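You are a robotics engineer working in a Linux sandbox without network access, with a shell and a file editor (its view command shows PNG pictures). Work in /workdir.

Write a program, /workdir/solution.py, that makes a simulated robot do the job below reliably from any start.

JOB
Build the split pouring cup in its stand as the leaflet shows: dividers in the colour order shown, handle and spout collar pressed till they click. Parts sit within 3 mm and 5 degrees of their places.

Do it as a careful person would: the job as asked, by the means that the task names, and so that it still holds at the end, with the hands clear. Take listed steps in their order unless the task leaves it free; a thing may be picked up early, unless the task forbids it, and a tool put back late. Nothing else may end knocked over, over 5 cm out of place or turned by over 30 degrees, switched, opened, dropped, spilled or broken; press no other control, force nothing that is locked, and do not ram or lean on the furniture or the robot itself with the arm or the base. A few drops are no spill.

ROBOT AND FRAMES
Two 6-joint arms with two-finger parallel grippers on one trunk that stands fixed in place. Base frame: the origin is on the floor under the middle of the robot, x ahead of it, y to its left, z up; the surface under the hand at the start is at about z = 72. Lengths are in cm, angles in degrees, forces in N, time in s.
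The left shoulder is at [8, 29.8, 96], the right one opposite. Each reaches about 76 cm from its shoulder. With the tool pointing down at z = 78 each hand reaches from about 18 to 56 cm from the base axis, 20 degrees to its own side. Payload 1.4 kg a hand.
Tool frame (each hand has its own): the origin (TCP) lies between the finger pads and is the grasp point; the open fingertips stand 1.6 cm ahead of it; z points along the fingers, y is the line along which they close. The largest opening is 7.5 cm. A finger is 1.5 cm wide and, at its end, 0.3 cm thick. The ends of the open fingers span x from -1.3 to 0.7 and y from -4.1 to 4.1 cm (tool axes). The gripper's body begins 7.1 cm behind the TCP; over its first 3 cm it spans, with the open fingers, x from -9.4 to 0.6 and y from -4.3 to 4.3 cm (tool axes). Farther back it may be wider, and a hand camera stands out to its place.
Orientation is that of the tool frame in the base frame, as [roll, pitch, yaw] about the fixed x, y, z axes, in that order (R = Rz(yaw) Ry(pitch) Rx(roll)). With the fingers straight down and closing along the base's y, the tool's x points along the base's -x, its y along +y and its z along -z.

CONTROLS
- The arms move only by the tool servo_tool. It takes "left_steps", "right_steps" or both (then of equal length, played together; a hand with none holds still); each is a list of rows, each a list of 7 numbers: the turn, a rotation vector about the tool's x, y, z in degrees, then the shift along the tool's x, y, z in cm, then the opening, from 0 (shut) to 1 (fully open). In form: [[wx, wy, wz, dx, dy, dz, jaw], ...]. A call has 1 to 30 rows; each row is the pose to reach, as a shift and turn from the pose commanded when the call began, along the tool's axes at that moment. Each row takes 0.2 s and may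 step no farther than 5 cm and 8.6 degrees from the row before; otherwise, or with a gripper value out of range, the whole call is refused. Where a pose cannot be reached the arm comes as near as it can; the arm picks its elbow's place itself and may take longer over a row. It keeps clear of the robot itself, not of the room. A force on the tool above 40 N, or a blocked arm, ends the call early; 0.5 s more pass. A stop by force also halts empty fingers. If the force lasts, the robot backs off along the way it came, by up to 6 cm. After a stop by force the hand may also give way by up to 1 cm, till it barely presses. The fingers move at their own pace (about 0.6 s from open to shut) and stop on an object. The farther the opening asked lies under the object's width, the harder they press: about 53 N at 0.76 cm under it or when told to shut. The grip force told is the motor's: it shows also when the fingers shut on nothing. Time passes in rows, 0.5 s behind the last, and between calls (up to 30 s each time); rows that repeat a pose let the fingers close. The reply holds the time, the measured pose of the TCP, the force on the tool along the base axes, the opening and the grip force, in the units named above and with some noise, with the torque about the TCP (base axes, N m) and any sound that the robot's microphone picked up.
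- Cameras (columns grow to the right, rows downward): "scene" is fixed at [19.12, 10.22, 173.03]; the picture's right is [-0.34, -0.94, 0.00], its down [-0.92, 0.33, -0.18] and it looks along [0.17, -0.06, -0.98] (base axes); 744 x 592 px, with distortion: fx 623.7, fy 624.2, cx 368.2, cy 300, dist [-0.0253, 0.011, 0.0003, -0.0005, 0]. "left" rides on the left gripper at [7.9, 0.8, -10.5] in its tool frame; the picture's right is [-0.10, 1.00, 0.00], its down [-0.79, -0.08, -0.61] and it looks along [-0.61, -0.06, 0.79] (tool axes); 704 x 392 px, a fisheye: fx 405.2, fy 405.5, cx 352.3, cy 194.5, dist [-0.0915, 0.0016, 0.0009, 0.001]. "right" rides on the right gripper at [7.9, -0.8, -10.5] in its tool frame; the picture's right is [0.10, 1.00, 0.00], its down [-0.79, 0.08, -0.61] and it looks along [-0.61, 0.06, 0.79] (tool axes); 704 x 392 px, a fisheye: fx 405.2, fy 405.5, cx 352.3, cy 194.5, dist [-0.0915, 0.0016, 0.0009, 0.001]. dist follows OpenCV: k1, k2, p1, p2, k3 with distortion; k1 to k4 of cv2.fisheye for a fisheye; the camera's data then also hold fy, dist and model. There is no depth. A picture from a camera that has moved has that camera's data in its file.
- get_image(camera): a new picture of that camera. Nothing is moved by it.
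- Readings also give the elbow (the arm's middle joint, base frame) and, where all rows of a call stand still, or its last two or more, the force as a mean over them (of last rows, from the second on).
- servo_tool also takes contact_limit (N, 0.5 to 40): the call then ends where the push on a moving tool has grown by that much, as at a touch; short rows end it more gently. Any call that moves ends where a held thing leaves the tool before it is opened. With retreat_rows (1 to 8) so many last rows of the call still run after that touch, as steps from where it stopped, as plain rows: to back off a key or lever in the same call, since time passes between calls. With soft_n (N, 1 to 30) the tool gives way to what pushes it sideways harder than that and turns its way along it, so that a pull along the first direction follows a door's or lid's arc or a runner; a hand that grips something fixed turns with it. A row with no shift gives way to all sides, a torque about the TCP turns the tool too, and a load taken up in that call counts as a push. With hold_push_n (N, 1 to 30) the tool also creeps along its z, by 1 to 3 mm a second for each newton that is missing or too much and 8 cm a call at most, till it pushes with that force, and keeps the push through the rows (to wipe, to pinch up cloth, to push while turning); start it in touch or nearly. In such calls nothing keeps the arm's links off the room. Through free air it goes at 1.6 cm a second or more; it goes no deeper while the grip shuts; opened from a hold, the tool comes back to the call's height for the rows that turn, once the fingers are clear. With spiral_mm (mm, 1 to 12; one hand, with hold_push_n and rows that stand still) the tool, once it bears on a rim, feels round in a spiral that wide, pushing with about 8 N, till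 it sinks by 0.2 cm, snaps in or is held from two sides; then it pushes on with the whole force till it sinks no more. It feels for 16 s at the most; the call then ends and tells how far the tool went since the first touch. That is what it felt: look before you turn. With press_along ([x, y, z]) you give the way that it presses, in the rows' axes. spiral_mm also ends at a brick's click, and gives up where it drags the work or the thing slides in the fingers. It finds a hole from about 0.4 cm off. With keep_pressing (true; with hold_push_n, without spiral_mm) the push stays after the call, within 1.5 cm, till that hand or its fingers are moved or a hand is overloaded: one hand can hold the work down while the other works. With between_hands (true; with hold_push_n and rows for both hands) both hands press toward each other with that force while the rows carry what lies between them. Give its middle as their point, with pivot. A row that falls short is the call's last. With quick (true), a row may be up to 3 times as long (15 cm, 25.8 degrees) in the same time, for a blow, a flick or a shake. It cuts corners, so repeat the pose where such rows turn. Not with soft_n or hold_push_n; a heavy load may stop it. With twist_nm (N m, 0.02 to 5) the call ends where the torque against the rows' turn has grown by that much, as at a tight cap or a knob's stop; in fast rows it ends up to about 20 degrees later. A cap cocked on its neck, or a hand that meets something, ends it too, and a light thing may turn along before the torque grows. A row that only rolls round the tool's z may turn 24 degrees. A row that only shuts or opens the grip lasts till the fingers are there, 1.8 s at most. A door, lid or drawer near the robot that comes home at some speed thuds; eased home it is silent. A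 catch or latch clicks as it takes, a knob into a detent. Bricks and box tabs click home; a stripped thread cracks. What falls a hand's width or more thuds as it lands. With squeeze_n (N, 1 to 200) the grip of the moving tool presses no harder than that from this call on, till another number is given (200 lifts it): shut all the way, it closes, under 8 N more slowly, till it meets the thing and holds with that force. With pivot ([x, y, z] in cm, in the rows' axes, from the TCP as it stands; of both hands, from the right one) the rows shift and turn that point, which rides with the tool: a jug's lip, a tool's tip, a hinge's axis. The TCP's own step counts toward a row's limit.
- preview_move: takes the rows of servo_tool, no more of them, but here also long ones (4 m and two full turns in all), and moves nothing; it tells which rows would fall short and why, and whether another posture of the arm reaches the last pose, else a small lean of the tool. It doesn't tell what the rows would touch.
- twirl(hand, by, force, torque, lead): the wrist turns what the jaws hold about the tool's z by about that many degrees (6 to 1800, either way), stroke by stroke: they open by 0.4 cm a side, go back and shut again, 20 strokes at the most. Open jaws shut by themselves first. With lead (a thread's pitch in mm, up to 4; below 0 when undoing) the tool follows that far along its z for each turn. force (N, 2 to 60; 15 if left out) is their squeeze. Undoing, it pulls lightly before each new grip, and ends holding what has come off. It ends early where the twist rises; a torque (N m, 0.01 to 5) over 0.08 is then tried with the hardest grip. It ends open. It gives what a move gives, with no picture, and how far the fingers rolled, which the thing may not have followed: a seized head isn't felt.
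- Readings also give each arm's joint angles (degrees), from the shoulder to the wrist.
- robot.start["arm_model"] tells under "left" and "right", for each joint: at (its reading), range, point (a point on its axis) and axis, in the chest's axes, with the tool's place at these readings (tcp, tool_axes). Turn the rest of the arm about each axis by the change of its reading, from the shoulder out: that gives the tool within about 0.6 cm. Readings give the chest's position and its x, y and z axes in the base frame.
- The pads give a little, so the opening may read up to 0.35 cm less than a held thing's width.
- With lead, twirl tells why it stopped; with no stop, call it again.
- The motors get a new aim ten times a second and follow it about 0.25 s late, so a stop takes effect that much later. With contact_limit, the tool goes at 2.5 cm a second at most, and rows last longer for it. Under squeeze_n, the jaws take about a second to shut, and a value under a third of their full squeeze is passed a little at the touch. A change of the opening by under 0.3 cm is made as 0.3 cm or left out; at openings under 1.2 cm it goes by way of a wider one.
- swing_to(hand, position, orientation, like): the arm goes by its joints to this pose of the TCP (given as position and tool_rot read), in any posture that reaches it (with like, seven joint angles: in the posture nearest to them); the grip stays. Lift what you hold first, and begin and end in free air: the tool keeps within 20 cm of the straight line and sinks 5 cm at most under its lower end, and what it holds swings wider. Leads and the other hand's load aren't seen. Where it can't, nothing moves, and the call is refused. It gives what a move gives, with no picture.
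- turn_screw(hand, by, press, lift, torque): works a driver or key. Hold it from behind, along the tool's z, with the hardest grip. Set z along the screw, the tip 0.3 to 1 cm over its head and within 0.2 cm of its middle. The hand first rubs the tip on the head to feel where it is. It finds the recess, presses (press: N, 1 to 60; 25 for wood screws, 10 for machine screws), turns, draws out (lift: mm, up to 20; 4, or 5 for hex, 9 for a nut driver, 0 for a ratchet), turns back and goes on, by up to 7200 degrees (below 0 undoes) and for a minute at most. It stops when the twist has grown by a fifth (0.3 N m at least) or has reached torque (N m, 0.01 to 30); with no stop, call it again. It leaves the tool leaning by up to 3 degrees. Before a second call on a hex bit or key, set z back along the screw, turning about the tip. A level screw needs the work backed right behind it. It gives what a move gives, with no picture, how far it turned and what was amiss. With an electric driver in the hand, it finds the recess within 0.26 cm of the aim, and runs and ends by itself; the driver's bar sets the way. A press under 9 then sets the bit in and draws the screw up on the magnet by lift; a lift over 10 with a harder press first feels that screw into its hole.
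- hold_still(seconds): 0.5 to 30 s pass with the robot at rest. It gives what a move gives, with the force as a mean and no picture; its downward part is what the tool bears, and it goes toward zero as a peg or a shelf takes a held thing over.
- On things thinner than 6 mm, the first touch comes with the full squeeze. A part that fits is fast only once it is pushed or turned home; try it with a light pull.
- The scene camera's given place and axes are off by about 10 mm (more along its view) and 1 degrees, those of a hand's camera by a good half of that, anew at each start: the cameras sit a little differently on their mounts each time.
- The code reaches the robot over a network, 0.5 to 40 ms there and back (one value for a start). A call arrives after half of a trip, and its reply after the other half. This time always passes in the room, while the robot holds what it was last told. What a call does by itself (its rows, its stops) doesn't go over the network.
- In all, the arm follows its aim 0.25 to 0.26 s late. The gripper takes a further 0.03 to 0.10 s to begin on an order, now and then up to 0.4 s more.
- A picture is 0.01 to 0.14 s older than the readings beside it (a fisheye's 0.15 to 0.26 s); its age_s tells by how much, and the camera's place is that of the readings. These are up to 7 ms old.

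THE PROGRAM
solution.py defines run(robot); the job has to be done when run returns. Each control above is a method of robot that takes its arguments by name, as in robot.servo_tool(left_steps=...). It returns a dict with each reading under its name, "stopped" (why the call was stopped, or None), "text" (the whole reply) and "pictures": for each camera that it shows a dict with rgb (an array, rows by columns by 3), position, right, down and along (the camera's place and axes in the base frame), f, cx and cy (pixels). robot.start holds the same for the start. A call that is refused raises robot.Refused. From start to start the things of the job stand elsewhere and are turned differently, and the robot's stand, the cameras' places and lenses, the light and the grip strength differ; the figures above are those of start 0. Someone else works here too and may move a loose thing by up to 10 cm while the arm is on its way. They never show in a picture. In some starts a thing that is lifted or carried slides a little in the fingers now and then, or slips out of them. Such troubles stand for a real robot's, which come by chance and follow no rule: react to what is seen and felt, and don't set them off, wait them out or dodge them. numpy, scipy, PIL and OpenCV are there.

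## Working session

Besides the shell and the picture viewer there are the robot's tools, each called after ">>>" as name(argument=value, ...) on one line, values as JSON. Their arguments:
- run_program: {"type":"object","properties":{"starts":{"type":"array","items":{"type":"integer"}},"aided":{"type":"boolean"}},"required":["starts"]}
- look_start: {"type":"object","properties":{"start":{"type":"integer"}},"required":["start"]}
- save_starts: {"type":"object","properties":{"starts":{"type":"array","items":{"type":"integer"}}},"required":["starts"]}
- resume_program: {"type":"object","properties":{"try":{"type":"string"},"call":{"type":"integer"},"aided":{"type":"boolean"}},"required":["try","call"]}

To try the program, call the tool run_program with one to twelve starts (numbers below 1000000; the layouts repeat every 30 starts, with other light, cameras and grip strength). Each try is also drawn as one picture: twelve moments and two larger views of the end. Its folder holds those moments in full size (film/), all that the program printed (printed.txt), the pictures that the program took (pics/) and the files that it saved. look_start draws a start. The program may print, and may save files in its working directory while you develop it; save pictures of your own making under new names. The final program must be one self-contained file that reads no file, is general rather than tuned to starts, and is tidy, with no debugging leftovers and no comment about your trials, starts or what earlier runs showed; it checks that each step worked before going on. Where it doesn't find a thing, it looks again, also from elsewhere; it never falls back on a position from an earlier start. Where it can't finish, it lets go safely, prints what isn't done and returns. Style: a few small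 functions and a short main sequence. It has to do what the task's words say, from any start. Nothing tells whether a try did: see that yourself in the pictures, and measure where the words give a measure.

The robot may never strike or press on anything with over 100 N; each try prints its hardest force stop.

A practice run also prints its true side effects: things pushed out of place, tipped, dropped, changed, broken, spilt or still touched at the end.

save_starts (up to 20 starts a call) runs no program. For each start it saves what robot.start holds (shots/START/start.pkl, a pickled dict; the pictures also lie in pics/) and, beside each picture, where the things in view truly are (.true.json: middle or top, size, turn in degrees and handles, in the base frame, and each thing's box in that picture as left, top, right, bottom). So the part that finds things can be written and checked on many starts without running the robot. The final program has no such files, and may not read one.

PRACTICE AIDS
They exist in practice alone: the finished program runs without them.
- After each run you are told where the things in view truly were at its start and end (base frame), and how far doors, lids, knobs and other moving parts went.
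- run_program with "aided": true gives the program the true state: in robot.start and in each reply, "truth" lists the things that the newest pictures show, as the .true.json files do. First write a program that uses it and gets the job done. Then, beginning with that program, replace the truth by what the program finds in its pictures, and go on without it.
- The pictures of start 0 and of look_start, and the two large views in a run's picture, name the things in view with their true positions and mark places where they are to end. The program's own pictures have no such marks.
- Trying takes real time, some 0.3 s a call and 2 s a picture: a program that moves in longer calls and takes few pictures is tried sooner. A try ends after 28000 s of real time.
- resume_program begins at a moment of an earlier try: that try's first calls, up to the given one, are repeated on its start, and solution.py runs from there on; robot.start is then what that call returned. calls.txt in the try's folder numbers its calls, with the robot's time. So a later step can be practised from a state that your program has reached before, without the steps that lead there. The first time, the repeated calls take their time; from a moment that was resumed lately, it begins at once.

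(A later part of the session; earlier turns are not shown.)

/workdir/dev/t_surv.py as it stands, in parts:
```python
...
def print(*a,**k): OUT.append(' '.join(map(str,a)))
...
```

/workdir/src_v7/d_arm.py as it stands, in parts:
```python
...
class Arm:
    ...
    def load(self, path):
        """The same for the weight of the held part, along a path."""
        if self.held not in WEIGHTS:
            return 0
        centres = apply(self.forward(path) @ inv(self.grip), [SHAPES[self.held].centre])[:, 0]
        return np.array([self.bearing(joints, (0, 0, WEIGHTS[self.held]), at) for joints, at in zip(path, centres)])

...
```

```bash
cd /workdir; sed -n 44,56p runs/053_start143/log.txt | cut -c1-170; awk '$1>=44 && $1<=82' runs/053_start143/trace.txt | cut -c1-150; echo; sed -n 23,34p runs/053_start147/log.txt | cut -c1-170; awk '$1>=22 && $1<=52' runs/053_start147/trace.txt | cut -c1-150
```

```text
== checkpoint trouble call 38 661 s
   f007 <40> l body 274 0.72 [-0.56  0.04 -0.07 -0.26 -0.41  0.65]
plan body left [ -4.19  -0.19   8.38 -14.39 109.28  10.07] [ 67.5  40.   72.    0.    0.  -30. ]
   f008 <44> l body 102 0.81 [ 0.54 -0.21  0.03  0.53  0.17 -0.99]
TROUBLE the fingers did not get the body
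== checkpoint trouble call 60 706 s
   f009 <64> l body 269 0.69 [ 0.08  0.14  0.02  0.17  0.08 10.48]
plan body left [ -4.19  -0.19   8.38 -14.39 109.28  10.07] [ 67.5  40.   72.    0.    0.  -30. ]
   f010 <69> l body 93 0.76 [-0.19  0.21 -0.   -0.02 -0.54  0.15]
   f011 <83> l body 42 0.82 [ 0.72 -0.06  0.06 -0.09 -0.71 -1.05]
   f012 <86> l body 46 0.91 [-0.02 -0.09 -0.   -0.03  0.41 -0.77]
   f013 <95> l body 240 0.58 [ 0.25 -0.34  0.   -0.15  0.16 -0.68]
plan body left [  -5.87   -0.44    7.86 -104.09  104.09   37.89] False
45 l 6 t 165.4 [74.34 29.9  80.71] [-176.2   67.3  156.6] w 7.5 jaw 7.50 g 0.0 F [-5.8, -0.6, 1.3] 
46 l 8 t 167.6 [75.15 29.55 80.38] [-177.    67.5  155.8] w 7.5 jaw 7.50 g 0.1 F [-5.1, -0.4, 1.4] 
47 l 6 t 169.3 [75.24 29.37 80.41] [-177.    67.6  155.6] w 7.5 jaw 7.50 g 0.1 F [-5.4, -0.2, 2.2] 
48 l 6 t 171.0 [75.2  29.51 80.41] [-177.    67.6  155.7] w 7.5 jaw 7.50 g 0.2 F [-1.8, -0.8, 0.9] 
49 l 6 t 172.7 [75.22 29.39 80.39] [-177.    67.6  155.6] w 7.5 jaw 7.50 g 0.1 F [-3.0, -0.1, 0.9] 
50 l 8 t 174.8 [76.04 28.99 80.07] [-176.4   67.5  156.3] w 7.5 jaw 7.50 g 0.0 F [-6.6, -0.4, 1.0] 
51 l 6 t 176.6 [76.14 29.09 79.92] [-176.8   67.5  155.7] w 7.5 jaw 7.50 g 0.1 F [-6.0, -0.9, 1.9] 
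52 l 8 t 178.7 [76.88 28.68 79.9 ] [-176.7   67.4  155.6] w 7.5 jaw 7.50 g 0.1 F [-4.2, 0.9, 0.4] 
53 l 6 t 180.4 [76.88 28.69 79.57] [-177.4   67.4  155.3] w 7.5 jaw 7.50 g 0.1 F [-1.9, -0.5, 1.3] 
54 l 8 t 182.5 [77.71 28.29 79.  ] [-177.    67.1  155.6] w 7.5 jaw 7.50 g 0.0 F [5.2, 1.0, -0.5] 
55 l 6 t 184.2 [77.43 28.24 78.49] [-175.8   66.7  156.6] w 7.5 jaw 7.50 g 0.0 F [0.5, 0.1, -0.9] 
56 l 7 t 186.2 [77.6  28.23 78.23] [-175.4   66.4  157. ] w 7.5 jaw 7.50 g 0.1 F [5.8, -0.3, -2.0] 
57 l 8 t 188.3 [77.81 28.22 79.61] [-177.4   67.8  155.2] w 7.5 jaw 7.50 g 0.1 F [-3.6, -0.8, -0.7] 
58 l 3 t 194.0 [78.07 28.24 80.75] [-178.6   68.7  154.4] w 0.0 jaw 0.00 g 0.0 F [0.5, 0.2, 0.1] 
59 l 3 t 195.5 [78.04 28.22 80.71] [-178.6   68.7  154.5] w 7.48 jaw 7.50 g 0.0 F [-0.5, 0.4, -0.2] 
60 l 14 t 198.9 [74.04 29.76 80.02] [-176.8   67.2  155.7] w 7.48 jaw 7.50 g 0.0 F [-0.1, -1.2, -2.0] 
61 l 7 t 201.3 [73.4  30.86 83.22] [-175.9   66.8  156.3] w 7.48 jaw 7.50 g 0.0 F [2.3, -0.8, -1.6] 
62 l 30 t 207.9 [71.51 27.91 90.19] [140.1 -15.8  75.9] w 7.48 jaw 7.50 g 0.0 F [1.2, 0.5, -1.0] 
63 l 4 t 209.2 [71.3  27.92 90.  ] [141.1 -16.1  75.3] w 7.48 jaw 7.50 g 0.1 F [-0.8, 0.4, -1.4] 
65 l 3 t 212.2 [71.27 27.85 90.1 ] [141.1 -16.4  75.4] w 7.48 jaw 7.50 g 0.1 F [0.4, 0.8, -0.3] 
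66 l 30 t 218.8 [74.29 28.59 83.43] [179.4  67.  162.4] w 7.48 jaw 7.50 g 0.1 F [-1.4, -0.2, 1.3] 
67 l 4 t 220.1 [74.24 28.51 83.39] [-178.9   67.4  164.1] w 7.48 jaw 7.50 g 0.1 F [-1.4, -0.1, 1.7] 
68 l 7 t 222.0 [73.8  28.56 80.76] [-178.7   67.1  164.4] w 7.48 jaw 7.50 g 0.0 F [-0.5, 0.2, 1.3] 
70 l 6 t 224.1 [73.62 28.65 80.48] [-178.5   66.8  164.7] w 7.48 jaw 7.50 g 0.0 F [0.0, 0.3, 0.8] 
71 l 6 t 225.8 [73.71 28.76 80.55] [-178.7   67.   164.5] w 7.48 jaw 7.50 g 0.1 F [-0.1, -0.5, -1.0] 
72 l 8 t 228.0 [74.62 28.6  80.29] [-179.4   67.2  164.1] w 7.48 jaw 7.50 g 0.0 F [-4.9, 0.2, 1.2] 
73 l 8 t 230.1 [75.59 28.6  79.99] [-179.4   67.4  164.1] w 7.48 jaw 7.50 g 0.1 F [-5.3, 0.0, 2.1] 
74 l 6 t 231.8 [75.55 28.54 79.95] [-179.3   67.4  164.1] w 7.48 jaw 7.50 g 0.0 F [-3.6, 0.3, 1.0] 
75 l 6 t 233.5 [75.52 28.52 79.87] [-178.8   66.9  164.6] w 7.48 jaw 7.50 g 0.1 F [-4.6, -0.2, 0.9] 
76 l 8 t 235.7 [76.41 28.42 79.64] [-178.8   67.   164.5] w 7.48 jaw 7.50 g 0.0 F [-5.9, -0.5, 1.6] 
77 l 6 t 237.4 [76.48 28.3  79.52] [-178.9   67.   164.8] w 7.48 jaw 7.50 g 0.1 F [-4.7, 0.3, 0.9] 
78 l 8 t 239.5 [77.38 28.16 79.28] [-178.7   67.   164.8] w 7.48 jaw 7.50 g 0.1 F [-5.2, -0.4, 1.9] 
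79 l 6 t 241.2 [77.41 28.1  79.39] [-179.1   67.3  164.4] w 7.48 jaw 7.50 g 0.1 F [-2.1, -0.1, 0.5] 
80 l 6 t 242.9 [77.47 28.02 79.09] [-178.9   67.1  164.6] w 7.48 jaw 7.50 g 0.0 F [-4.4, 0.1, 0.8] 
81 l 3 t 245.6 [77.46 27.7  79.11] [-178.8   67.2  164.5] w 5.44 jaw 0.00 g 15.9 F [-5.0, -0.2, 2.0] 
82 l 10 t 248.2 [77.39 27.75 83.34] [-178.7   66.8  164.6] w 5.44 jaw 0.00 g 15.6 F [-1.0, 1.1, -1.9] 

== checkpoint body call 17 482 s
   f000 <19> l body 271 0.77 [ 0.37  0.55 -0.28 -0.46  0.41  0.35]
plan body left [  3.68   0.     8.   152.65   0.   -95.39] [  67.5    7.5   72.    -0.    -0.  -165. ]
   f001 <23> l body 58 0.76 [-0.37  0.26 -0.08  0.14  0.25  0.  ]
TROUBLE the fingers did not get the body
== checkpoint trouble call 35 557 s
   f002 <38> l body 280 0.77 [-0.13 -0.16  0.15 -0.57  0.56 -0.05]
plan body left [  3.68   0.     8.   152.65   0.   -95.39] [  67.5    7.5   72.    -0.    -0.  -165. ]
   f003 <42> l body 52 0.70 [ 0.13  0.14 -0.18  0.03  0.05 -0.02]
   f004 <57> l body 49 0.80 [-0.11 -0.07  0.28 -0.33  0.61  0.37]
   f005 <60> l body 48 0.78 [-0.08  0.02  0.01  0.13  0.2  -0.03]
   f006 <69> l body 329 0.79 [-0.14 -0.04  0.08  0.39 -0.06 -0.12]
22 l 8 t 89.1 [66.64 15.02 82.95] [175.9  66.4 105.9] w 7.5 jaw 7.50 g 0.1 F [-5.9, -0.2, 0.8] 
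24 l 6 t 91.2 [66.02 14.82 82.03] [178.7  65.9 108.8] w 7.5 jaw 7.50 g 0.0 F [6.2, -0.2, -1.2] 
25 l 6 t 92.9 [66.36 14.81 82.95] [176.9  66.2 107.1] w 7.5 jaw 7.50 g 0.0 F [-1.8, -0.1, -0.5] 
26 l 6 t 94.6 [66.31 14.81 82.82] [176.7  66.1 106.7] w 7.5 jaw 7.50 g 0.0 F [-2.6, 0.0, 1.0] 
27 l 8 t 96.8 [66.54 13.79 82.3 ] [177.6  66.1 107.4] w 7.5 jaw 7.50 g 0.0 F [-5.5, 0.6, 0.6] 
28 l 8 t 98.9 [66.93 13.08 82.  ] [177.   66.2 106.8] w 7.5 jaw 7.50 g 0.0 F [-5.2, 1.2, 1.0] 
29 l 6 t 100.6 [66.76 13.02 81.35] [178.3  66.3 108.3] w 7.5 jaw 7.50 g 0.0 F [0.8, -0.4, -1.0] 
30 l 7 t 102.5 [66.91 13.05 81.97] [177.4  66.1 107.4] w 7.5 jaw 7.50 g 0.0 F [-0.1, 0.3, -0.2] 
31 l 8 t 104.7 [67.39 12.22 81.62] [176.5  66.5 106.4] w 7.5 jaw 7.50 g 0.1 F [-3.0, -0.1, 0.7] 
32 l 6 t 106.4 [66.87 12.27 80.8 ] [179.8  65.9 109.4] w 7.5 jaw 7.50 g 0.0 F [5.8, 1.0, -0.9] 
33 l 7 t 108.3 [67.71 12.17 82.36] [174.6  66.7 104.9] w 7.5 jaw 7.50 g 0.1 F [6.2, 0.5, -1.3] 
34 l 8 t 110.4 [66.68 12.07 80.16] [179.5  65.6 109.3] w 7.5 jaw 7.50 g 0.1 F [3.6, -0.2, -0.5] 
35 l 12 t 113.4 [66.06 14.73 82.11] [178.3  65.6 108.2] w 7.5 jaw 7.50 g 0.0 F [2.7, -0.8, -1.2] 
36 l 8 t 116.1 [65.73 16.65 85.99] [179.6  65.2 109.5] w 7.5 jaw 7.50 g 0.1 F [1.8, -0.3, -1.4] 
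37 l 22 t 121.1 [68.34  9.79 90.63] [134.   13.5  51.1] w 7.5 jaw 7.50 g 0.0 F [4.0, -1.0, 0.4] 
39 l 3 t 124.8 [68.32  9.76 90.65] [134.   13.5  51.1] w 7.5 jaw 7.50 g 0.0 F [4.6, -0.1, 0.2] 
40 l 22 t 129.8 [66.34 15.22 88.14] [173.9  66.3 104.1] w 7.5 jaw 7.50 g 0.0 F [-6.4, -0.4, 0.2] 
41 l 8 t 131.9 [66.44 14.73 82.86] [176.8  66.3 106.8] w 7.5 jaw 7.50 g 0.0 F [-2.2, 0.5, -0.1] 
43 l 6 t 134.0 [66.33 14.77 82.58] [177.2  66.1 107.1] w 7.5 jaw 7.50 g 0.0 F [5.0, -0.1, -0.7] 
44 l 8 t 136.2 [66.44 13.86 82.41] [177.5  66.3 107.3] w 7.5 jaw 7.50 g 0.1 F [-6.3, 0.3, 1.4] 
45 l 6 t 137.9 [66.63 13.94 82.36] [177.2  66.2 107.1] w 7.5 jaw 7.50 g 0.0 F [-5.7, 0.1, 0.8] 
46 l 8 t 140.0 [66.89 13.06 81.94] [176.6  66.5 106.3] w 7.5 jaw 7.50 g 0.0 F [-6.8, 0.4, 0.4] 
47 l 8 t 142.1 [67.2  12.19 81.65] [177.5  66.4 107.3] w 7.5 jaw 7.50 g 0.1 F [-5.7, 0.5, 1.0] 
48 l 6 t 143.8 [67.01 12.22 81.1 ] [178.4  66.2 108.1] w 7.5 jaw 7.50 g 0.0 F [2.5, 0.0, 0.9] 
49 l 6 t 145.6 [67.16 12.22 81.55] [176.9  66.1 106.8] w 7.5 jaw 7.50 g 0.0 F [1.1, 0.3, -0.7] 
50 l 6 t 147.3 [67.28 12.19 81.57] [176.2  66.2 106.2] w 7.5 jaw 7.50 g 0.0 F [-0.9, 0.2, 0.7] 
51 l 8 t 149.4 [67.53 11.39 81.27] [177.2  66.4 107.2] w 7.5 jaw 7.50 g 0.0 F [-4.3, 0.8, 0.6] 
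52 l 6 t 151.1 [67.56 11.41 81.2 ] [176.8  66.3 106.9] w 7.5 jaw 7.50 g 0.1 F [-2.7, 0.0, 0.2] 
```

```bash
cd /workdir; export OMP_NUM_THREADS=1; cat > dev/t_mv.py <<'E'
import pickle,sys,numpy as np
np.set_printoptions(precision=2,suppress=True,linewidth=220,sign=' ',floatmode='fixed')
M=pickle.load(open('/workdir/runs/%s/moves.pkl'%sys.argv[1],'rb')); a,b=int(sys.argv[2]),int(sys.argv[3]); first=True
for m in M:
    if a<=m['call']+1<=b:
        if first: print('goal',m['goal'],'sag',m['sag']); first=False
        print(m['call']+1,m['side'][0],m['n'],'want',(m['goal']-m['before'])[1:4],'cmd-goal',(m['cmd']-m['goal'])[1:4],'dcmd',(m['cmd']-m['cmd0'])[1:4],'went',(m['after']-m['before'])[1:4],'cmd-after',(m['cmd']-m['after'])[1:4],'err',(m['after']-m['goal'])[1:4])
E
python dev/t_mv.py 053_start143 45 60; python dev/t_mv.py 053_start147 22 35;  python dev/t_mv.py 053_start159 20 32; sed -n 26,36p runs/053_start159/log.txt | cut -c1-150
```

```text
goal [  6.35  71.00  56.74 -11.17 -31.17 -13.06] sag [-0.05 -0.01 -0.15  0.10  0.06  0.05]
45 l 1 want [ 1.46 -2.76  1.69] cmd-goal [ 0.82 -0.72  0.59] dcmd [ 1.21 -2.61  2.69] went [ 1.39 -2.98  2.10] cmd-after [ 0.89 -0.51  0.19] err [-0.07 -0.21  0.41]
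46 l 3 want [ 3.00 -5.01  1.78] cmd-goal [ 0.86 -0.68  0.50] dcmd [ 2.97 -5.18  2.09] went [ 2.68 -4.56  1.54] cmd-after [ 1.18 -1.13  0.74] err [-0.32  0.45 -0.24]
47 l 1 want [ 0.32 -0.45  0.24] cmd-goal [ 0.91 -0.77  0.34] dcmd [ 0.06 -0.09 -0.16] went [ 0.26 -0.52  0.17] cmd-after [ 0.98 -0.70  0.41] err [-0.06 -0.07 -0.07]
48 l 1 want [ 0.06  0.07  0.07] cmd-goal [ 0.65 -0.16  0.26] dcmd [-0.27  0.61 -0.08] went [-0.13  0.26 -0.13] cmd-after [ 0.84 -0.35  0.46] err [-0.19  0.19 -0.20]
49 l 1 want [ 0.19 -0.19  0.20] cmd-goal [ 0.99 -0.71  0.48] dcmd [ 0.34 -0.56  0.22] went [ 0.09 -0.15  0.05] cmd-after [ 1.08 -0.75  0.62] err [-0.09  0.04 -0.15]
50 l 3 want [ 3.45 -6.15  2.80] cmd-goal [ 0.86 -0.68  0.55] dcmd [ 3.23 -6.08  2.72] went [ 3.23 -5.97  2.71] cmd-after [ 1.08 -0.86  0.64] err [-0.22  0.18 -0.09]
51 l 1 want [ 0.22 -0.18  0.09] cmd-goal [ 0.80 -0.47  0.15] dcmd [-0.06  0.21 -0.40] went [ 0.70 -1.13  0.51] cmd-after [ 0.32  0.48 -0.27] err [ 0.48 -0.95  0.42]
52 l 3 want [ 3.62 -6.71  3.04] cmd-goal [ 0.86 -0.68  0.55] dcmd [ 4.16 -7.88  3.87] went [ 3.39 -7.06  3.72] cmd-after [ 1.09 -0.34 -0.12] err [-0.23 -0.34  0.67]
53 l 1 want [ 0.23  0.34 -0.67] cmd-goal [ 0.81  0.50 -0.76] dcmd [-0.05  1.18 -1.31] went [ 0.09  0.62 -0.83] cmd-after [ 0.95  0.22 -0.60] err [-0.14  0.28 -0.16]
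54 l 3 want [  6.33 -12.24   5.84] cmd-goal [ 0.87 -0.69  0.60] dcmd [  6.25 -13.15   7.03] went [  6.85 -13.05   6.46] cmd-after [ 0.35  0.12 -0.02] err [ 0.52 -0.81  0.62]
55 l 1 want [-0.52  0.81 -0.62] cmd-goal [-1.07  0.89 -0.71] dcmd [-1.94  1.58 -1.31] went [-0.70  2.28 -1.09] cmd-after [-0.89 -0.57 -0.24] err [-0.18  1.47 -0.47]
56 l 2 want [ 0.18 -1.47  0.47] cmd-goal [ 0.42 -1.01  0.21] dcmd [ 1.49 -1.91  0.92] went [ 3.26 -6.35  3.42] cmd-after [-2.66  3.87 -2.74] err [ 3.08 -4.88  2.95]
57 l 3 want [-3.08  4.88 -2.95] cmd-goal [-1.54  1.21 -1.25] dcmd [-1.97  2.23 -1.46] went [-3.90  6.00 -3.72] cmd-after [-0.73  0.09 -0.47] err [-0.81  1.12 -0.77]
60 l 9 want [-14.01  27.99 -11.94] cmd-goal [-0.86  0.53 -0.62] dcmd [-15.88  30.28 -13.35] went [-14.00  29.20 -12.87] cmd-after [-0.87 -0.68  0.31] err [ 0.02  1.21 -0.93]
goal [ -2.38  68.14  51.15  19.49 -57.56 -45.31] sag [-0.07  0.01  0.06 -0.11  0.04  0.02]
22 l 3 want [10.58 -8.42 -6.08] cmd-goal [ 0.88 -0.55 -0.71] dcmd [10.99 -8.62 -6.90] went [11.05 -9.52 -5.92] cmd-after [ 0.40  0.55 -0.87] err [ 0.48 -1.10  0.16]
24 l 1 want [-0.72  1.82 -1.04] cmd-goal [-0.93  0.92 -0.58] dcmd [-2.05  2.19 -0.75] went [-0.62  2.99 -1.78] cmd-after [-1.03 -0.25  0.16] err [ 0.10  1.17 -0.74]
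25 l 1 want [-0.10 -1.17  0.74] cmd-goal [-0.67 -0.44  0.37] dcmd [ 0.26 -1.36  0.95] went [-0.33 -1.19  0.79] cmd-after [-0.44 -0.42  0.33] err [-0.23 -0.02  0.04]
26 l 1 want [ 0.23  0.02 -0.04] cmd-goal [ 0.54  0.15 -0.06] dcmd [ 1.21  0.59 -0.43] went [ 0.15 -0.10  0.29] cmd-after [ 0.63  0.27 -0.39] err [-0.09 -0.13  0.33]
27 l 3 want [ 1.53 -1.56 -1.03] cmd-goal [ 0.73 -0.45 -0.44] dcmd [ 1.63 -2.28 -1.08] went [ 1.61 -1.87 -0.53] cmd-after [ 0.64 -0.14 -0.94] err [ 0.09 -0.31  0.50]
28 l 3 want [ 1.47 -1.63 -1.01] cmd-goal [ 0.73 -0.45 -0.44] dcmd [ 1.56 -1.94 -0.52] went [ 1.54 -2.13 -0.38] cmd-after [ 0.66  0.05 -1.07] err [ 0.06 -0.50  0.63]
29 l 1 want [-0.06  0.50 -0.63] cmd-goal [-0.56  0.82 -0.75] dcmd [-1.28  1.28 -0.31] went [ 0.09  1.45 -1.78] cmd-after [-0.71 -0.12  0.40] err [ 0.15  0.95 -1.15]
30 l 2 want [-0.15 -0.95  1.15] cmd-goal [-0.83 -0.68  0.73] dcmd [-0.27 -1.50  1.48] went [-0.23 -1.13  1.50] cmd-after [-0.75 -0.50  0.37] err [-0.08 -0.18  0.35]
31 l 3 want [ 1.77 -2.05 -0.67] cmd-goal [ 0.73 -0.47 -0.38] dcmd [ 3.25 -2.02 -1.42] went [ 2.02 -2.75 -0.59] cmd-after [ 0.49  0.23 -0.46] err [ 0.24 -0.70  0.09]
32 l 1 want [-0.24  0.70 -0.09] cmd-goal [-0.93  0.98 -0.16] dcmd [-1.66  1.45  0.22] went [ 0.15  0.95  0.41] cmd-after [-1.32  0.74 -0.66] err [ 0.39  0.25  0.50]
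33 l 2 want [-0.39 -0.25 -0.50] cmd-goal [-1.22  0.03 -0.68] dcmd [-0.30 -0.95 -0.52] went [-0.59 -1.42 -0.51] cmd-after [-1.03  1.21 -0.67] err [-0.20 -1.18 -0.01]
34 l 3 want [ 0.20  1.18  0.01] cmd-goal [ 0.27  1.31 -0.35] dcmd [ 1.50  1.28  0.32] went [ 0.40  3.19 -1.24] cmd-after [ 0.07 -0.70  0.89] err [ 0.20  2.02 -1.25]
35 l 7 want [-4.90  3.84  2.78] cmd-goal [-0.96  0.68  0.52] dcmd [-5.92  5.22  2.41] went [-4.56  4.10  3.13] cmd-after [-1.29  0.42  0.18] err [ 0.33  0.26  0.35]
goal [ 19.39  57.04  66.25 -29.64   0.73 -56.15] sag [-0.02  0.08  0.05 -0.03 -0.06 -0.01]
21 r 11 want [ -8.89 -10.97  18.03] cmd-goal [-0.78 -0.55  0.61] dcmd [-10.23 -11.38  19.30] went [ -8.58 -10.66  17.75] cmd-after [-1.09 -0.86  0.88] err [ 0.31  0.31 -0.28]
22 r 17 want [ 5.92 -5.01 21.52] cmd-goal [ 0.84 -0.64  0.69] dcmd [ 7.85 -4.79 21.33] went [ 5.76 -4.95 21.44] cmd-after [ 1.00 -0.70  0.77] err [-0.16  0.06 -0.07]
24 r 3 want [ 0.66 -0.53 -0.35] cmd-goal [ 0.82 -0.50 -0.17] dcmd [ 0.47 -0.33 -1.29] went [ 0.71 -0.70 -0.20] cmd-after [ 0.77 -0.33 -0.32] err [ 0.05 -0.17  0.15]
25 r 3 want [ 2.97 -4.70  1.70] cmd-goal [ 0.87 -0.62  0.56] dcmd [ 3.07 -4.99  2.58] went [ 2.65 -4.20  1.47] cmd-after [ 1.19 -1.12  0.79] err [-0.32  0.50 -0.23]
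26 r 3 want [ 3.64 -6.02  2.44] cmd-goal [ 0.87 -0.62  0.59] dcmd [ 3.32 -5.53  2.24] went [ 3.49 -5.51  1.82] cmd-after [ 1.02 -1.13  1.21] err [-0.15  0.51 -0.62]
27 r 3 want [ 3.92 -7.02  3.35] cmd-goal [ 0.87 -0.63  0.62] dcmd [ 3.78 -6.52  2.76] went [ 3.61 -6.30  2.99] cmd-after [ 1.19 -1.34  0.98] err [-0.32  0.72 -0.36]
28 r 3 want [ 4.98 -9.08  4.05] cmd-goal [ 0.88 -0.63  0.64] dcmd [ 4.67 -8.36  3.71] went [ 4.80 -8.75  3.65] cmd-after [ 1.05 -0.96  1.04] err [-0.17  0.33 -0.40]
29 r 1 want [ 0.17 -0.33  0.40] cmd-goal [ 0.74 -0.59  0.58] dcmd [-0.13  0.04 -0.05] went [ 0.58 -1.49  1.21] cmd-after [ 0.34  0.57 -0.22] err [ 0.40 -1.16  0.81]
30 r 1 want [-0.40  1.16 -0.81] cmd-goal [-0.86  1.00 -0.56] dcmd [-1.61  1.59 -1.15] went [-0.12  1.99 -0.98] cmd-after [-1.15  0.17 -0.39] err [ 0.29  0.83 -0.17]
31 r 3 want [-0.29 -0.83  0.17] cmd-goal [-0.99 -0.51  0.08] dcmd [-0.13 -1.51  0.65] went [-0.61 -1.81  0.63] cmd-after [-0.67  0.47 -0.37] err [-0.33 -0.98  0.45]
32 r 9 want [-14.45  26.25 -10.93] cmd-goal [-0.85  0.59 -0.55] dcmd [-14.63  26.37 -11.12] went [-14.06  26.27 -11.01] cmd-after [-1.24  0.57 -0.48] err [ 0.39  0.02 -0.07]
== checkpoint body call 16 640 s
   f000 <19> r body 244 0.63 [-0.23 -0.91  0.29 -0.23  0.62 -0.18]
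plan body right [   4.12   -0.17    8.58 -148.44   19.54   85.7 ] False
   f001 <23> r body 178 0.54 [-0.24  0.56 -0.15  0.15  0.4  -4.36]
TROUBLE the fingers did not get the body
== checkpoint trouble call 32 696 s
   f002 <35> l body 244 0.65 [ 0.04  0.33  0.14 -0.37 -0.16  3.79]
plan body left [   6.04    0.18    8.58 -104.27   80.01   60.2 ] [  67.5    2.5   72.    -0.    -0.  -165. ]
   f003 <40> l body 196 0.66 [ 0.43 -0.02 -0.06 -0.8  -1.04 -0.15]
   f004 <48> l body 98 0.76 [ 0.02  0.15  0.1   0.01 -0.01  0.46]
   f005 <51> l body 92 0.71 [ 0.02 -0.05 -0.03 -0.32 -0.19  0.02]
```

```bash
cd /workdir; export OMP_NUM_THREADS=1; cat > /tmp/c.py <<'E'
exec(open('/workdir/dev/env.py').read())
R=[]
for d in glob.glob('/workdir/runs/053_*'):
    try: M=pickle.load(open(d+'/moves.pkl','rb'))
    except Exception: continue
    for m in M:
        if m['held'] is None or m['free']:
            if abs(m['cmd']-m['after']).max()<1e-9: continue
            R.append(np.r_[m['after'],m['cmd']-m['after']-m['sag'],m['after']-m['before'],m['cmd']-m['cmd0'],m['n'],m['after']-m['goal']])
R=np.array(R); print(len(R))
for lo,hi in ((25,40),(40,50),(50,60),(60,70),(70,85),(85,100),(100,150)):
    for small in (1,0):
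        k=(R[:,2]>=lo)&(R[:,2]<hi)&((R[:,24]<=3)==small); r=R[k]
        out=[]
        for j in (1,2,3):
            mv=abs(r[:,12+j])>.5; lag=r[mv,6+j]*np.sign(r[mv,12+j])
            out.append(np.percentile(lag,[5,25,50,75,95]) if mv.sum()>3 else None)
        print(lo,hi,'small' if small else 'big  ',len(r),*out)
E
python /tmp/c.py; cat /tmp/s0.txt /tmp/s1.txt
```

```text
2670
25 40 small 15 [0.26 0.68 0.74 0.97 1.22] [-1.15 -0.5   0.23  0.48  1.2 ] [-0.72 -0.25  0.27  0.47  0.96]
25 40 big   21 [-1.15  0.45  0.77  0.93  1.31] [-0.93 -0.26  0.34  0.81  1.26] [-1.09 -0.15  0.16  0.61  0.9 ]
40 50 small 220 [0.21 0.51 0.77 1.03 1.31] [-0.94 -0.33  0.11  0.53  1.22] [-0.77 -0.25  0.09  0.46  0.97]
40 50 big   69 [0.06 0.57 0.81 1.06 1.42] [-0.86 -0.12  0.39  0.9   1.55] [-0.67  0.12  0.45  0.84  1.38]
50 60 small 581 [0.16 0.62 0.82 1.03 1.32] [-0.57 -0.07  0.31  0.69  1.17] [-0.56 -0.06  0.25  0.69  1.17]
50 60 big   70 [0.37 0.68 0.83 1.08 1.48] [-0.25  0.03  0.35  0.62  1.16] [-0.47  0.06  0.25  0.55  1.33]
60 70 small 262 [0.42 0.71 0.85 1.08 1.39] [-0.49 -0.03  0.37  0.68  1.17] [-0.49 -0.05  0.35  0.65  1.26]
60 70 big   97 [0.44 0.73 0.93 1.14 1.36] [-0.41  0.13  0.45  0.7   1.07] [-0.36  0.08  0.36  0.7   1.22]
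70 85 small 83 [0.57 0.7  0.86 1.06 1.25] [-0.22  0.06  0.31  0.8   0.97] [-0.2   0.12  0.41  0.74  1.21]
70 85 big   152 [0.35 0.64 0.82 1.01 1.25] [-0.1   0.28  0.51  0.72  1.15] [-0.09  0.28  0.54  0.74  1.18]
85 100 small 79 [0.46 0.59 0.74 0.85 1.05] [-0.08  0.24  0.4   0.52  0.74] [-0.33  0.09  0.27  0.51  0.76]
85 100 big   203 [0.13 0.34 0.51 0.74 1.07] [-0.1   0.26  0.43  0.59  0.85] [-0.08  0.33  0.51  0.67  1.04]
100 150 small 521 [0.35 0.55 0.68 0.8  0.98] [0.   0.26 0.45 0.64 0.91] [-0.14  0.24  0.47  0.69  1.06]
100 150 big   295 [0.15 0.4  0.56 0.68 0.9 ] [0.01 0.26 0.44 0.61 0.91] [-0.08  0.2   0.44  0.64  1.01]
```

```bash
cd /workdir; sed -n 227,262p runs/053_start161/log.txt | cut -c1-200; awk '$1>=570 && $1<=652' runs/053_start161/trace.txt | cut -c1-130; cat dev/x_fric.py; cat /tmp/s0.txt /tmp/s1.txt
```

```text
== checkpoint collar call 564 2019 s
   f102 <567> l collar 299 0.54 [ 1.02 -0.93  0.22 -0.12  0.03 -0.01]
plan collar left [ -2.67   5.51   3.44 127.92  66.59 -61.7 ] [  60.    12.5   72.    -0.    -0.  -180. ]
   f103 <570> l collar 271 0.49 [-0.12  0.76  0.03 -0.29  0.03  1.22]
TROUBLE the fingers did not get the collar
== checkpoint trouble call 585 2056 s
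   f104 <589> l collar 333 0.54 [-0.25  0.01 -0.09  0.37 -0.08 -1.54]
plan collar left [ -2.67   5.51   3.44 127.92  66.59 -61.7 ] [  60.    12.5   72.    -0.    -0.  -180. ]
   f105 <594> l collar 288 0.53 [ 0.23  0.1  -0.15 -0.08 -0.11  1.32]
   f106 <610> l collar 252 0.55 [-0.84 -0.55 -0.36 -1.22  2.42  0.04]
   <612> stopped in row 17 (left hand): the force on the tool passed its limit at 40 N (the readings are from after the stop); the commanded pose is now the measured one
TROUBLE the left arm was held up
== checkpoint trouble call 613 2112 s
   <614> stopped in row 7 (left hand): the arm was blocked; the commanded pose is now the measured one
   f107 <616> r stand 174 0.49 [ 0.27 -0.39  0.05 -0.01 -0.02  1.09]
   f108 <619> l collar 242 0.53 [-0.02  0.   -0.01 -0.32  0.75  0.06]
   f109 <631> l collar 367 0.51 [-0.2  -0.11 -0.15 -0.26  0.32  0.05]
plan collar left [  3.34  -2.82   2.91 173.03   0.   -49.61] [  57.5   12.5   72.    -0.    -0.  -135. ]
   f110 <635> l collar 255 0.50 [-0.16  0.29 -0.16 -0.31  0.27 -0.49]
TROUBLE the fingers did not get the collar
== checkpoint trouble call 650 2200 s
   f111 <652> l collar 352 0.53 [-0.    0.05  0.39 -0.3   0.04  0.43]
plan collar left [  3.34  -2.82   2.91 173.03   0.   -49.61] [  57.5   12.5   72.    -0.    -0.  -135. ]
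   f112 <655> l collar 248 0.47 [ 0.15 -0.37 -0.35  0.02  0.14  0.31]
   f113 <673> l collar 215 0.56 [-0.06 -0.01 -0.04  0.16 -0.39 -0.11]
   f114 <676> l collar 182 0.48 [-0.02  0.02  0.02 -0.4  -0.32 -0.1 ]
   f115 <683> l collar 330 0.59 [-0.42  0.26  0.16  0.46  0.23  0.53]
plan collar left [  6.13  -0.17   2.71 -96.18  96.18  46.91] False
   f116 <688> l collar 167 0.49 [ 0.4  -0.19 -0.15  0.07 -0.32 -0.59]
   f117 <705> l collar 145 0.59 [-0.05 -0.3  -0.04 -0.46 -0.04 -0.18]
== checkpoint collar_picked call 705 2324 s
   f118 <710> l collar 144 0.59 [ 0.09  0.07 -0.    0.05  0.02 -0.63]
   f119 <713> r body 114 0.68 [-0.51 -0.06 -0.05 -0.22 -0.16 -0.97]
   f120 <713> r collar 148 0.41 [ 0.24  0.02 -0.37 -0.25  0.48  0.78]
   f121 <716> r body 111 0.53 [-0.09  0.09 -0.2  -0.51 -0.18  0.39]
   f122 <716> r collar 160 0.43 [ 0.55 -0.31 -0.37 -0.45  0.32  0.85]
571 l 6 t 1151.5 [69.24 19.3  79.64] [177.1  56.1 138. ] w 2.4 jaw 2.40 g 0.0 F [5.7, 0.1, -1.2] 
572 l 6 t 1153.2 [69.07 19.41 79.67] [176.9  56.5 137.8] w 2.4 jaw 2.40 g 0.0 F [-0.5, 0.1, -1.6] 
573 l 6 t 1155.0 [69.11 19.29 79.74] [176.8  56.6 137.6] w 2.4 jaw 2.40 g 0.1 F [-1.0, -0.7, -1.7] 
574 l 6 t 1156.7 [69.4  19.32 80.21] [176.1  57.  137.1] w 2.4 jaw 2.40 g 0.0 F [-1.7, 0.4, 0.0] 
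575 l 6 t 1158.4 [69.18 19.24 79.92] [176.7  56.6 137.5] w 2.4 jaw 2.40 g 0.1 F [-0.9, -0.9, -1.3] 
576 l 8 t 1160.5 [69.93 18.57 79.74] [176.2  57.  137.1] w 2.4 jaw 2.40 g 0.0 F [-5.6, 0.7, 1.1] 
577 l 6 t 1162.2 [69.95 18.83 79.69] [176.3  57.  137.3] w 2.4 jaw 2.40 g 0.1 F [-2.2, 0.3, 1.1] 
578 l 6 t 1163.9 [69.72 18.73 79.43] [177.1  56.4 137.9] w 2.4 jaw 2.40 g 0.1 F [-4.4, 0.4, 1.2] 
579 l 8 t 1166.0 [70.53 18.14 79.32] [176.9  56.9 137.8] w 2.4 jaw 2.40 g 0.2 F [0.2, 1.2, 1.3] 
580 l 7 t 1168.0 [70.44 18.26 78.92] [177.1  56.7 138. ] w 2.4 jaw 2.40 g 0.1 F [0.5, -0.2, 1.2] 
581 l 8 t 1170.1 [71.12 17.69 78.46] [176.4  57.1 137.1] w 2.4 jaw 2.40 g 0.1 F [-5.4, 0.6, 0.9] 
582 l 6 t 1171.8 [71.02 17.71 78.36] [176.9  56.7 137.8] w 2.4 jaw 2.40 g 0.0 F [1.9, 0.6, 0.3] 
583 l 6 t 1173.5 [70.7  17.74 77.71] [177.5  56.2 138.3] w 2.4 jaw 2.40 g 0.1 F [2.3, -0.2, -0.2] 
584 l 7 t 1175.4 [71.33 17.64 79.01] [176.2  57.2 137.1] w 2.4 jaw 2.40 g 0.0 F [-4.5, 0.5, -0.1] 
585 l 11 t 1178.1 [69.39 19.27 80.07] [176.   56.9 137. ] w 2.4 jaw 2.40 g 0.1 F [2.5, -0.2, -1.7] 
586 l 9 t 1181.0 [69.18 16.53 81.39] [163.8  56.1 117.2] w 2.4 jaw 2.40 g 0.0 F [-0.6, 0.1, -1.1] 
587 l 30 t 1187.5 [64.5  17.77 86.76] [154.7 -34.7  76.7] w 2.4 jaw 2.40 g 0.0 F [2.2, 0.0, -0.1] 
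588 l 4 t 1188.8 [64.43 17.66 86.63] [155.6 -35.6  75.8] w 2.4 jaw 2.40 g 0.0 F [3.3, -0.8, 0.2] 
590 l 3 t 1192.7 [64.41 17.65 86.6 ] [155.7 -35.6  75.7] w 2.4 jaw 2.40 g 0.1 F [2.2, -1.5, 0.0] 
591 l 30 t 1199.3 [69.38 19.09 83.43] [173.6  55.3 133.5] w 2.4 jaw 2.40 g 0.0 F [-1.6, -1.0, -1.0] 
592 l 6 t 1201.0 [69.31 19.06 83.44] [176.6  56.5 136.2] w 2.4 jaw 2.40 g 0.2 F [3.5, -0.2, -1.7] 
593 l 7 t 1202.9 [69.16 19.28 79.98] [176.4  56.3 135.9] w 2.4 jaw 2.40 g 0.0 F [-2.4, -0.3, 1.4] 
595 l 6 t 1205.1 [68.98 19.21 79.59] [176.9  56.3 137.5] w 2.4 jaw 2.40 g 0.0 F [2.9, -0.7, -1.7] 
596 l 6 t 1206.8 [69.19 19.32 79.86] [176.4  56.7 137.1] w 2.4 jaw 2.40 g 0.0 F [-3.4, 0.0, 0.2] 
597 l 8 t 1208.9 [69.94 18.7  79.59] [175.6  57.  136.5] w 2.4 jaw 2.40 g 0.2 F [-5.4, 0.7, 1.5] 
598 l 7 t 1210.8 [69.86 18.98 79.43] [176.2  56.7 137.2] w 2.4 jaw 2.40 g 0.2 F [1.1, 0.3, 1.3] 
599 l 6 t 1212.5 [69.72 18.68 79.28] [176.7  56.6 137.2] w 2.4 jaw 2.40 g 0.1 F [1.9, -0.2, 0.2] 
600 l 8 t 1214.6 [70.39 18.29 79.1 ] [176.7  56.9 137.3] w 2.4 jaw 2.40 g 0.0 F [-5.6, 1.5, 1.7] 
601 l 7 t 1216.6 [70.39 18.26 78.66] [176.6  56.9 137.2] w 2.4 jaw 2.40 g 0.1 F [-2.6, 0.1, 0.4] 
602 l 8 t 1218.7 [71.07 17.7  78.44] [176.5  57.2 137.1] w 2.4 jaw 2.40 g 0.1 F [-5.9, 1.6, 1.8] 
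603 l 7 t 1220.6 [70.89 17.73 78.08] [176.9  56.6 137.4] w 2.4 jaw 2.40 g 0.1 F [-0.8, 0.8, 0.3] 
604 l 8 t 1222.7 [71.63 17.21 77.9 ] [176.1  57.1 136.9] w 2.4 jaw 2.40 g 0.0 F [-7.0, 0.8, 1.0] 
605 l 7 t 1224.6 [71.56 17.21 77.48] [176.4  56.9 137.2] w 2.4 jaw 2.40 g 0.0 F [-6.5, 1.4, 1.5] 
606 l 6 t 1226.3 [71.51 17.19 77.51] [176.8  56.7 137.4] w 2.4 jaw 2.40 g 0.0 F [-3.8, 0.5, 1.3] 
607 l 6 t 1228.0 [71.49 17.15 77.51] [176.9  56.6 137.5] w 2.4 jaw 2.40 g 0.1 F [-4.4, -0.3, 1.1] 
608 l 3 t 1229.3 [71.52 17.07 77.53] [177.   56.7 137.5] w 0.1 jaw 0.00 g 53.5 F [-5.7, 0.4, 2.6] 
609 l 10 t 1231.8 [71.76 17.17 82.54] [176.2  57.2 136.8] w 0.1 jaw 0.00 g 52.6 F [5.2, -0.5, -1.0] 
611 l 12 t 1235.2 [72.29  6.65 87.76] [166.2  59.5 151.8] w 0.1 jaw 0.00 g 52.9 F [-4.8, 2.4, 0.6] 
612 l 22 t 1239.1 [61.83  5.24 78.17] [-178.6   48.1 -146.6] w 0.1 jaw 0.00 g 53.1 F [8.5, -5.2, -2.5] stopped in row 17 (left han
613 l 1 t 1239.8 [61.97  5.34 78.09] [-179.    48.  -146.8] w 0.1 jaw 0.00 g 52.8 F [6.0, -4.6, -1.2] 
614 l 7 t 1242.2 [60.46  6.19 78.66] [ 175.5   46.  -150.9] w 0.1 jaw 0.00 g 52.6 F [8.7, -5.5, -1.3] stopped in row 7 (left hand)
615 r 22 t 1247.5 [ 61.87 -20.97  80.41] [ 172.1   39.8 -152.9] w 0.93 jaw 1.00 g 0.0 F [-0.2, 0.1, 0.1] 
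617 l 11 t 1251.5 [64.47  8.5  82.71] [ 169.8   52.1 -173.7] w 0.1 jaw 0.00 g 53.0 F [4.4, -2.4, -1.1] 
618 l 9 t 1253.8 [65.58  9.13 83.37] [-171.9   55.2 -168.2] w 0.1 jaw 0.00 g 52.7 F [3.8, -3.4, -0.8] 
620 l 9 t 1256.7 [65.56  9.01 79.93] [-171.6   54.4 -168.2] w 0.1 jaw 0.00 g 52.7 F [-6.4, 2.8, 1.5] 
621 l 6 t 1258.4 [65.58  8.99 79.92] [-171.8   54.3 -168.3] w 0.1 jaw 0.00 g 52.8 F [-3.4, 1.5, 1.2] 
622 l 6 t 1260.1 [65.43  8.98 79.68] [-172.3   53.9 -168.6] w 0.1 jaw 0.00 g 52.8 F [-3.9, 1.3, 1.5] 
623 l 6 t 1261.8 [65.47  9.03 79.66] [-172.3   53.9 -168.6] w 0.1 jaw 0.00 g 53.4 F [0.2, -1.2, 0.8] 
624 l 6 t 1263.5 [65.35  9.1  79.44] [-172.6   53.6 -168.9] w 0.1 jaw 0.00 g 52.5 F [1.0, -0.7, 0.9] 
625 l 10 t 1266.1 [65.52  8.98 77.96] [-172.    54.1 -168.3] w 0.1 jaw 0.00 g 52.4 F [-3.7, 1.0, 2.7] 
626 l 6 t 1267.8 [65.55  8.95 78.11] [-172.    54.1 -168.4] w 0.1 jaw 0.00 g 53.2 F [-3.6, 1.2, 0.0] 
627 l 3 t 1269.1 [65.59  8.93 78.13] [-171.9   54.2 -168.3] w 2.4 jaw 2.40 g 0.0 F [-0.2, 0.8, 0.0] 
628 l 9 t 1271.4 [62.59  8.78 80.68] [-171.8   54.  -168.2] w 2.4 jaw 2.40 g 0.0 F [3.8, -1.6, -1.1] 
629 l 30 t 1278.5 [64.45 20.73 88.14] [-135.3  -32.2  -94. ] w 2.4 jaw 2.40 g 0.2 F [3.5, 0.1, -1.2] 
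630 l 4 t 1279.8 [64.47 20.87 88.26] [-135.7  -33.1  -93.4] w 2.4 jaw 2.40 g 0.1 F [4.1, 1.6, -1.0] 
632 l 3 t 1288.6 [64.42 20.9  88.28] [-135.7  -33.2  -93.5] w 1.22 jaw 1.20 g 0.0 F [-0.4, -0.3, -0.8] 
633 l 30 t 1295.4 [64.14 20.3  80.21] [-170.4   38.6  166.8] w 1.22 jaw 1.20 g 0.1 F [-0.2, 0.8, -0.4] 
634 l 10 t 1297.9 [64.46 20.6  79.94] [178.6  37.9 150.3] w 1.22 jaw 1.20 g 0.1 F [-2.9, 0.1, -0.2] 
636 l 6 t 1300.3 [64.22 20.53 79.3 ] [178.6  37.8 149.8] w 1.22 jaw 1.20 g 0.1 F [-2.0, 0.4, 0.8] 
637 l 6 t 1302.0 [64.35 20.53 79.66] [178.5  37.9 149.9] w 1.22 jaw 1.20 g 0.1 F [-3.7, -0.3, 0.1] 
638 l 8 t 1304.1 [65.22 20.24 79.06] [178.1  38.6 149.5] w 1.22 jaw 1.20 g 0.0 F [-5.4, 0.9, 0.2] 
639 l 7 t 1306.0 [64.34 20.29 78.16] [179.   37.1 149.9] w 1.22 jaw 1.20 g 0.0 F [5.5, 0.6, -1.5] 
640 l 7 t 1307.9 [65.34 20.06 79.63] [178.   38.8 149.3] w 1.22 jaw 1.20 g 0.0 F [-3.6, 1.1, -0.2] 
641 l 8 t 1310.0 [64.56 20.19 78.24] [178.4  37.5 149.7] w 1.22 jaw 1.20 g 0.1 F [-1.4, -0.2, 0.1] 
642 l 8 t 1312.1 [65.48 19.89 78.26] [178.3  38.3 149.8] w 1.22 jaw 1.20 g 0.1 F [-3.9, 1.3, 0.6] 
643 l 6 t 1313.8 [65.47 19.94 78.09] [178.4  38.2 149.8] w 1.22 jaw 1.20 g 0.1 F [0.1, -0.6, 0.2] 
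644 l 6 t 1315.6 [65.4  19.83 78.07] [178.3  38.1 149.6] w 1.22 jaw 1.20 g 0.0 F [1.6, 0.2, 0.2] 
645 l 6 t 1317.3 [64.99 19.96 77.39] [178.7  37.4 149.8] w 1.22 jaw 1.20 g 0.1 F [2.7, 0.3, -0.2] 
646 l 8 t 1319.4 [65.92 19.57 77.42] [178.3  38.3 149.4] w 1.22 jaw 1.20 g 0.1 F [-3.7, 0.2, 0.4] 
647 l 6 t 1321.1 [65.59 19.64 76.74] [178.7  37.7 149.9] w 1.22 jaw 1.20 g 0.1 F [-1.1, 0.5, 0.5] 
648 l 6 t 1322.8 [66.15 19.54 77.77] [178.1  38.7 149.5] w 1.22 jaw 1.20 g 0.0 F [-3.6, 0.2, 0.6] 
649 l 7 t 1324.7 [65.38 19.61 76.38] [178.8  37.3 149.9] w 1.22 jaw 1.20 g 0.1 F [1.5, 0.3, -0.3] 
650 l 11 t 1327.5 [64.38 20.49 79.45] [178.5  37.7 149.9] w 1.22 jaw 1.20 g 0.0 F [3.9, -0.7, -2.0] 
651 l 30 t 1334.6 [65.62  8.92 88.53] [-132.4   -7.8 -119.8] w 1.22 jaw 1.20 g 0.2 F [0.1, -0.1, -1.6] 
exec(open('/workdir/dev/sim.py').read())
VAR=[0]; REC=[]
def follow(self,path,free=True,extra=0.0,**options):
    move=path[-1]-self.joints; v=VAR[0]
    way=(move/0.08).round().clip(-1,1)
    if v==0: comp=way*self.friction
    else: comp=way*np.where(abs(move)<2,SMALL,BIG)
    commands=path-self.offsets+self.sag+comp+extra
    rows=[*commands,commands[-1]]
    if v>=2:
        n=(5,9,5)[v-2]
        if len(commands)<n:
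            e=np.arange(1,n+1)/n; e=1-(1-e)**2 if v<4 else e
            rows=[*(self.command+e[:,None]*(commands[-1]-self.command)),commands[-1]]
    self.send(rows)
    short=(path[-1]-self.joints).clip(-1,1)*abs(way)
    if free:
        self.sag=(self.sag+0.32*short).clip(-2,2)
        if v==0: self.friction=(self.friction+np.where(abs(move)<2,.25,.1)*short*way).clip(.3*FRICTION,2*FRICTION)
    REC.append(dict(v=v,tag=TAG[0],goal=path[-1],after=self.joints,before=path[-1]-move,cmd=self.command,text=self.text))
SMALL=np.array([.14,.72,.42,.25,.22,.2]); BIG=np.array([.26,.72,.55,.47,.46,.36]); TAG=['']
Arm.follow=follow
def run(robot):
    arm=Arm(Spy(robot),"left"); arm.swing(REST); arm.set_jaw(1.); rnd=np.random.default_rng(1)
    for q in ([15,42,62,28,-5,0],[12,52,45,40,-30,40],[15,50,50,10,15,-30],[15,30,85,35,20,-30],[10,45,55,50,0,0]):
        for v in range(1,5):
            VAR[0]=v; arm.sag=np.zeros(6); arm.friction=FRICTION.copy(); TAG[0]='big'
            arm.swing(np.array(q)+[0,-12,10,5,5,5]); arm.swing(np.array(q,float)); T=arm.forward(np.array(q,float)); out=[]
            for k in range(14):
                TAG[0]='settle'
                if k%4==2: T=T@pose(rnd.normal(0,.4,3),rnd.normal(0,.5,3))
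                arm.line(T); out.append(norm((arm.tool-T)[:3,3]))
            for k in range(6):
                TAG[0]='down'; T=raised(-.9)@T; arm.line(T,free=False); out.append(norm((arm.tool-T)[:3,3]))
            builtins.print(v,'max %.2f'%max(out),'settle %.2f down %.2f'%(np.mean(out[2:14]),np.mean(out[14:])))
    pickle.dump(REC,open('rec.pkl','wb'))
046_start120 | hold 2 (2, 340) | leaf 2 (2, 516) | coll 2 (2, 515) | body 2 (2, 112) | stan 2 (2, 627) | extra | 0 | ok
046_start122 | hold 2 (2, 259) | leaf 2 (2, 250) | coll 2 (2, 366) | body 3 (2, 84) | stan 2 (2, 418) | extra | 0 | ok
```

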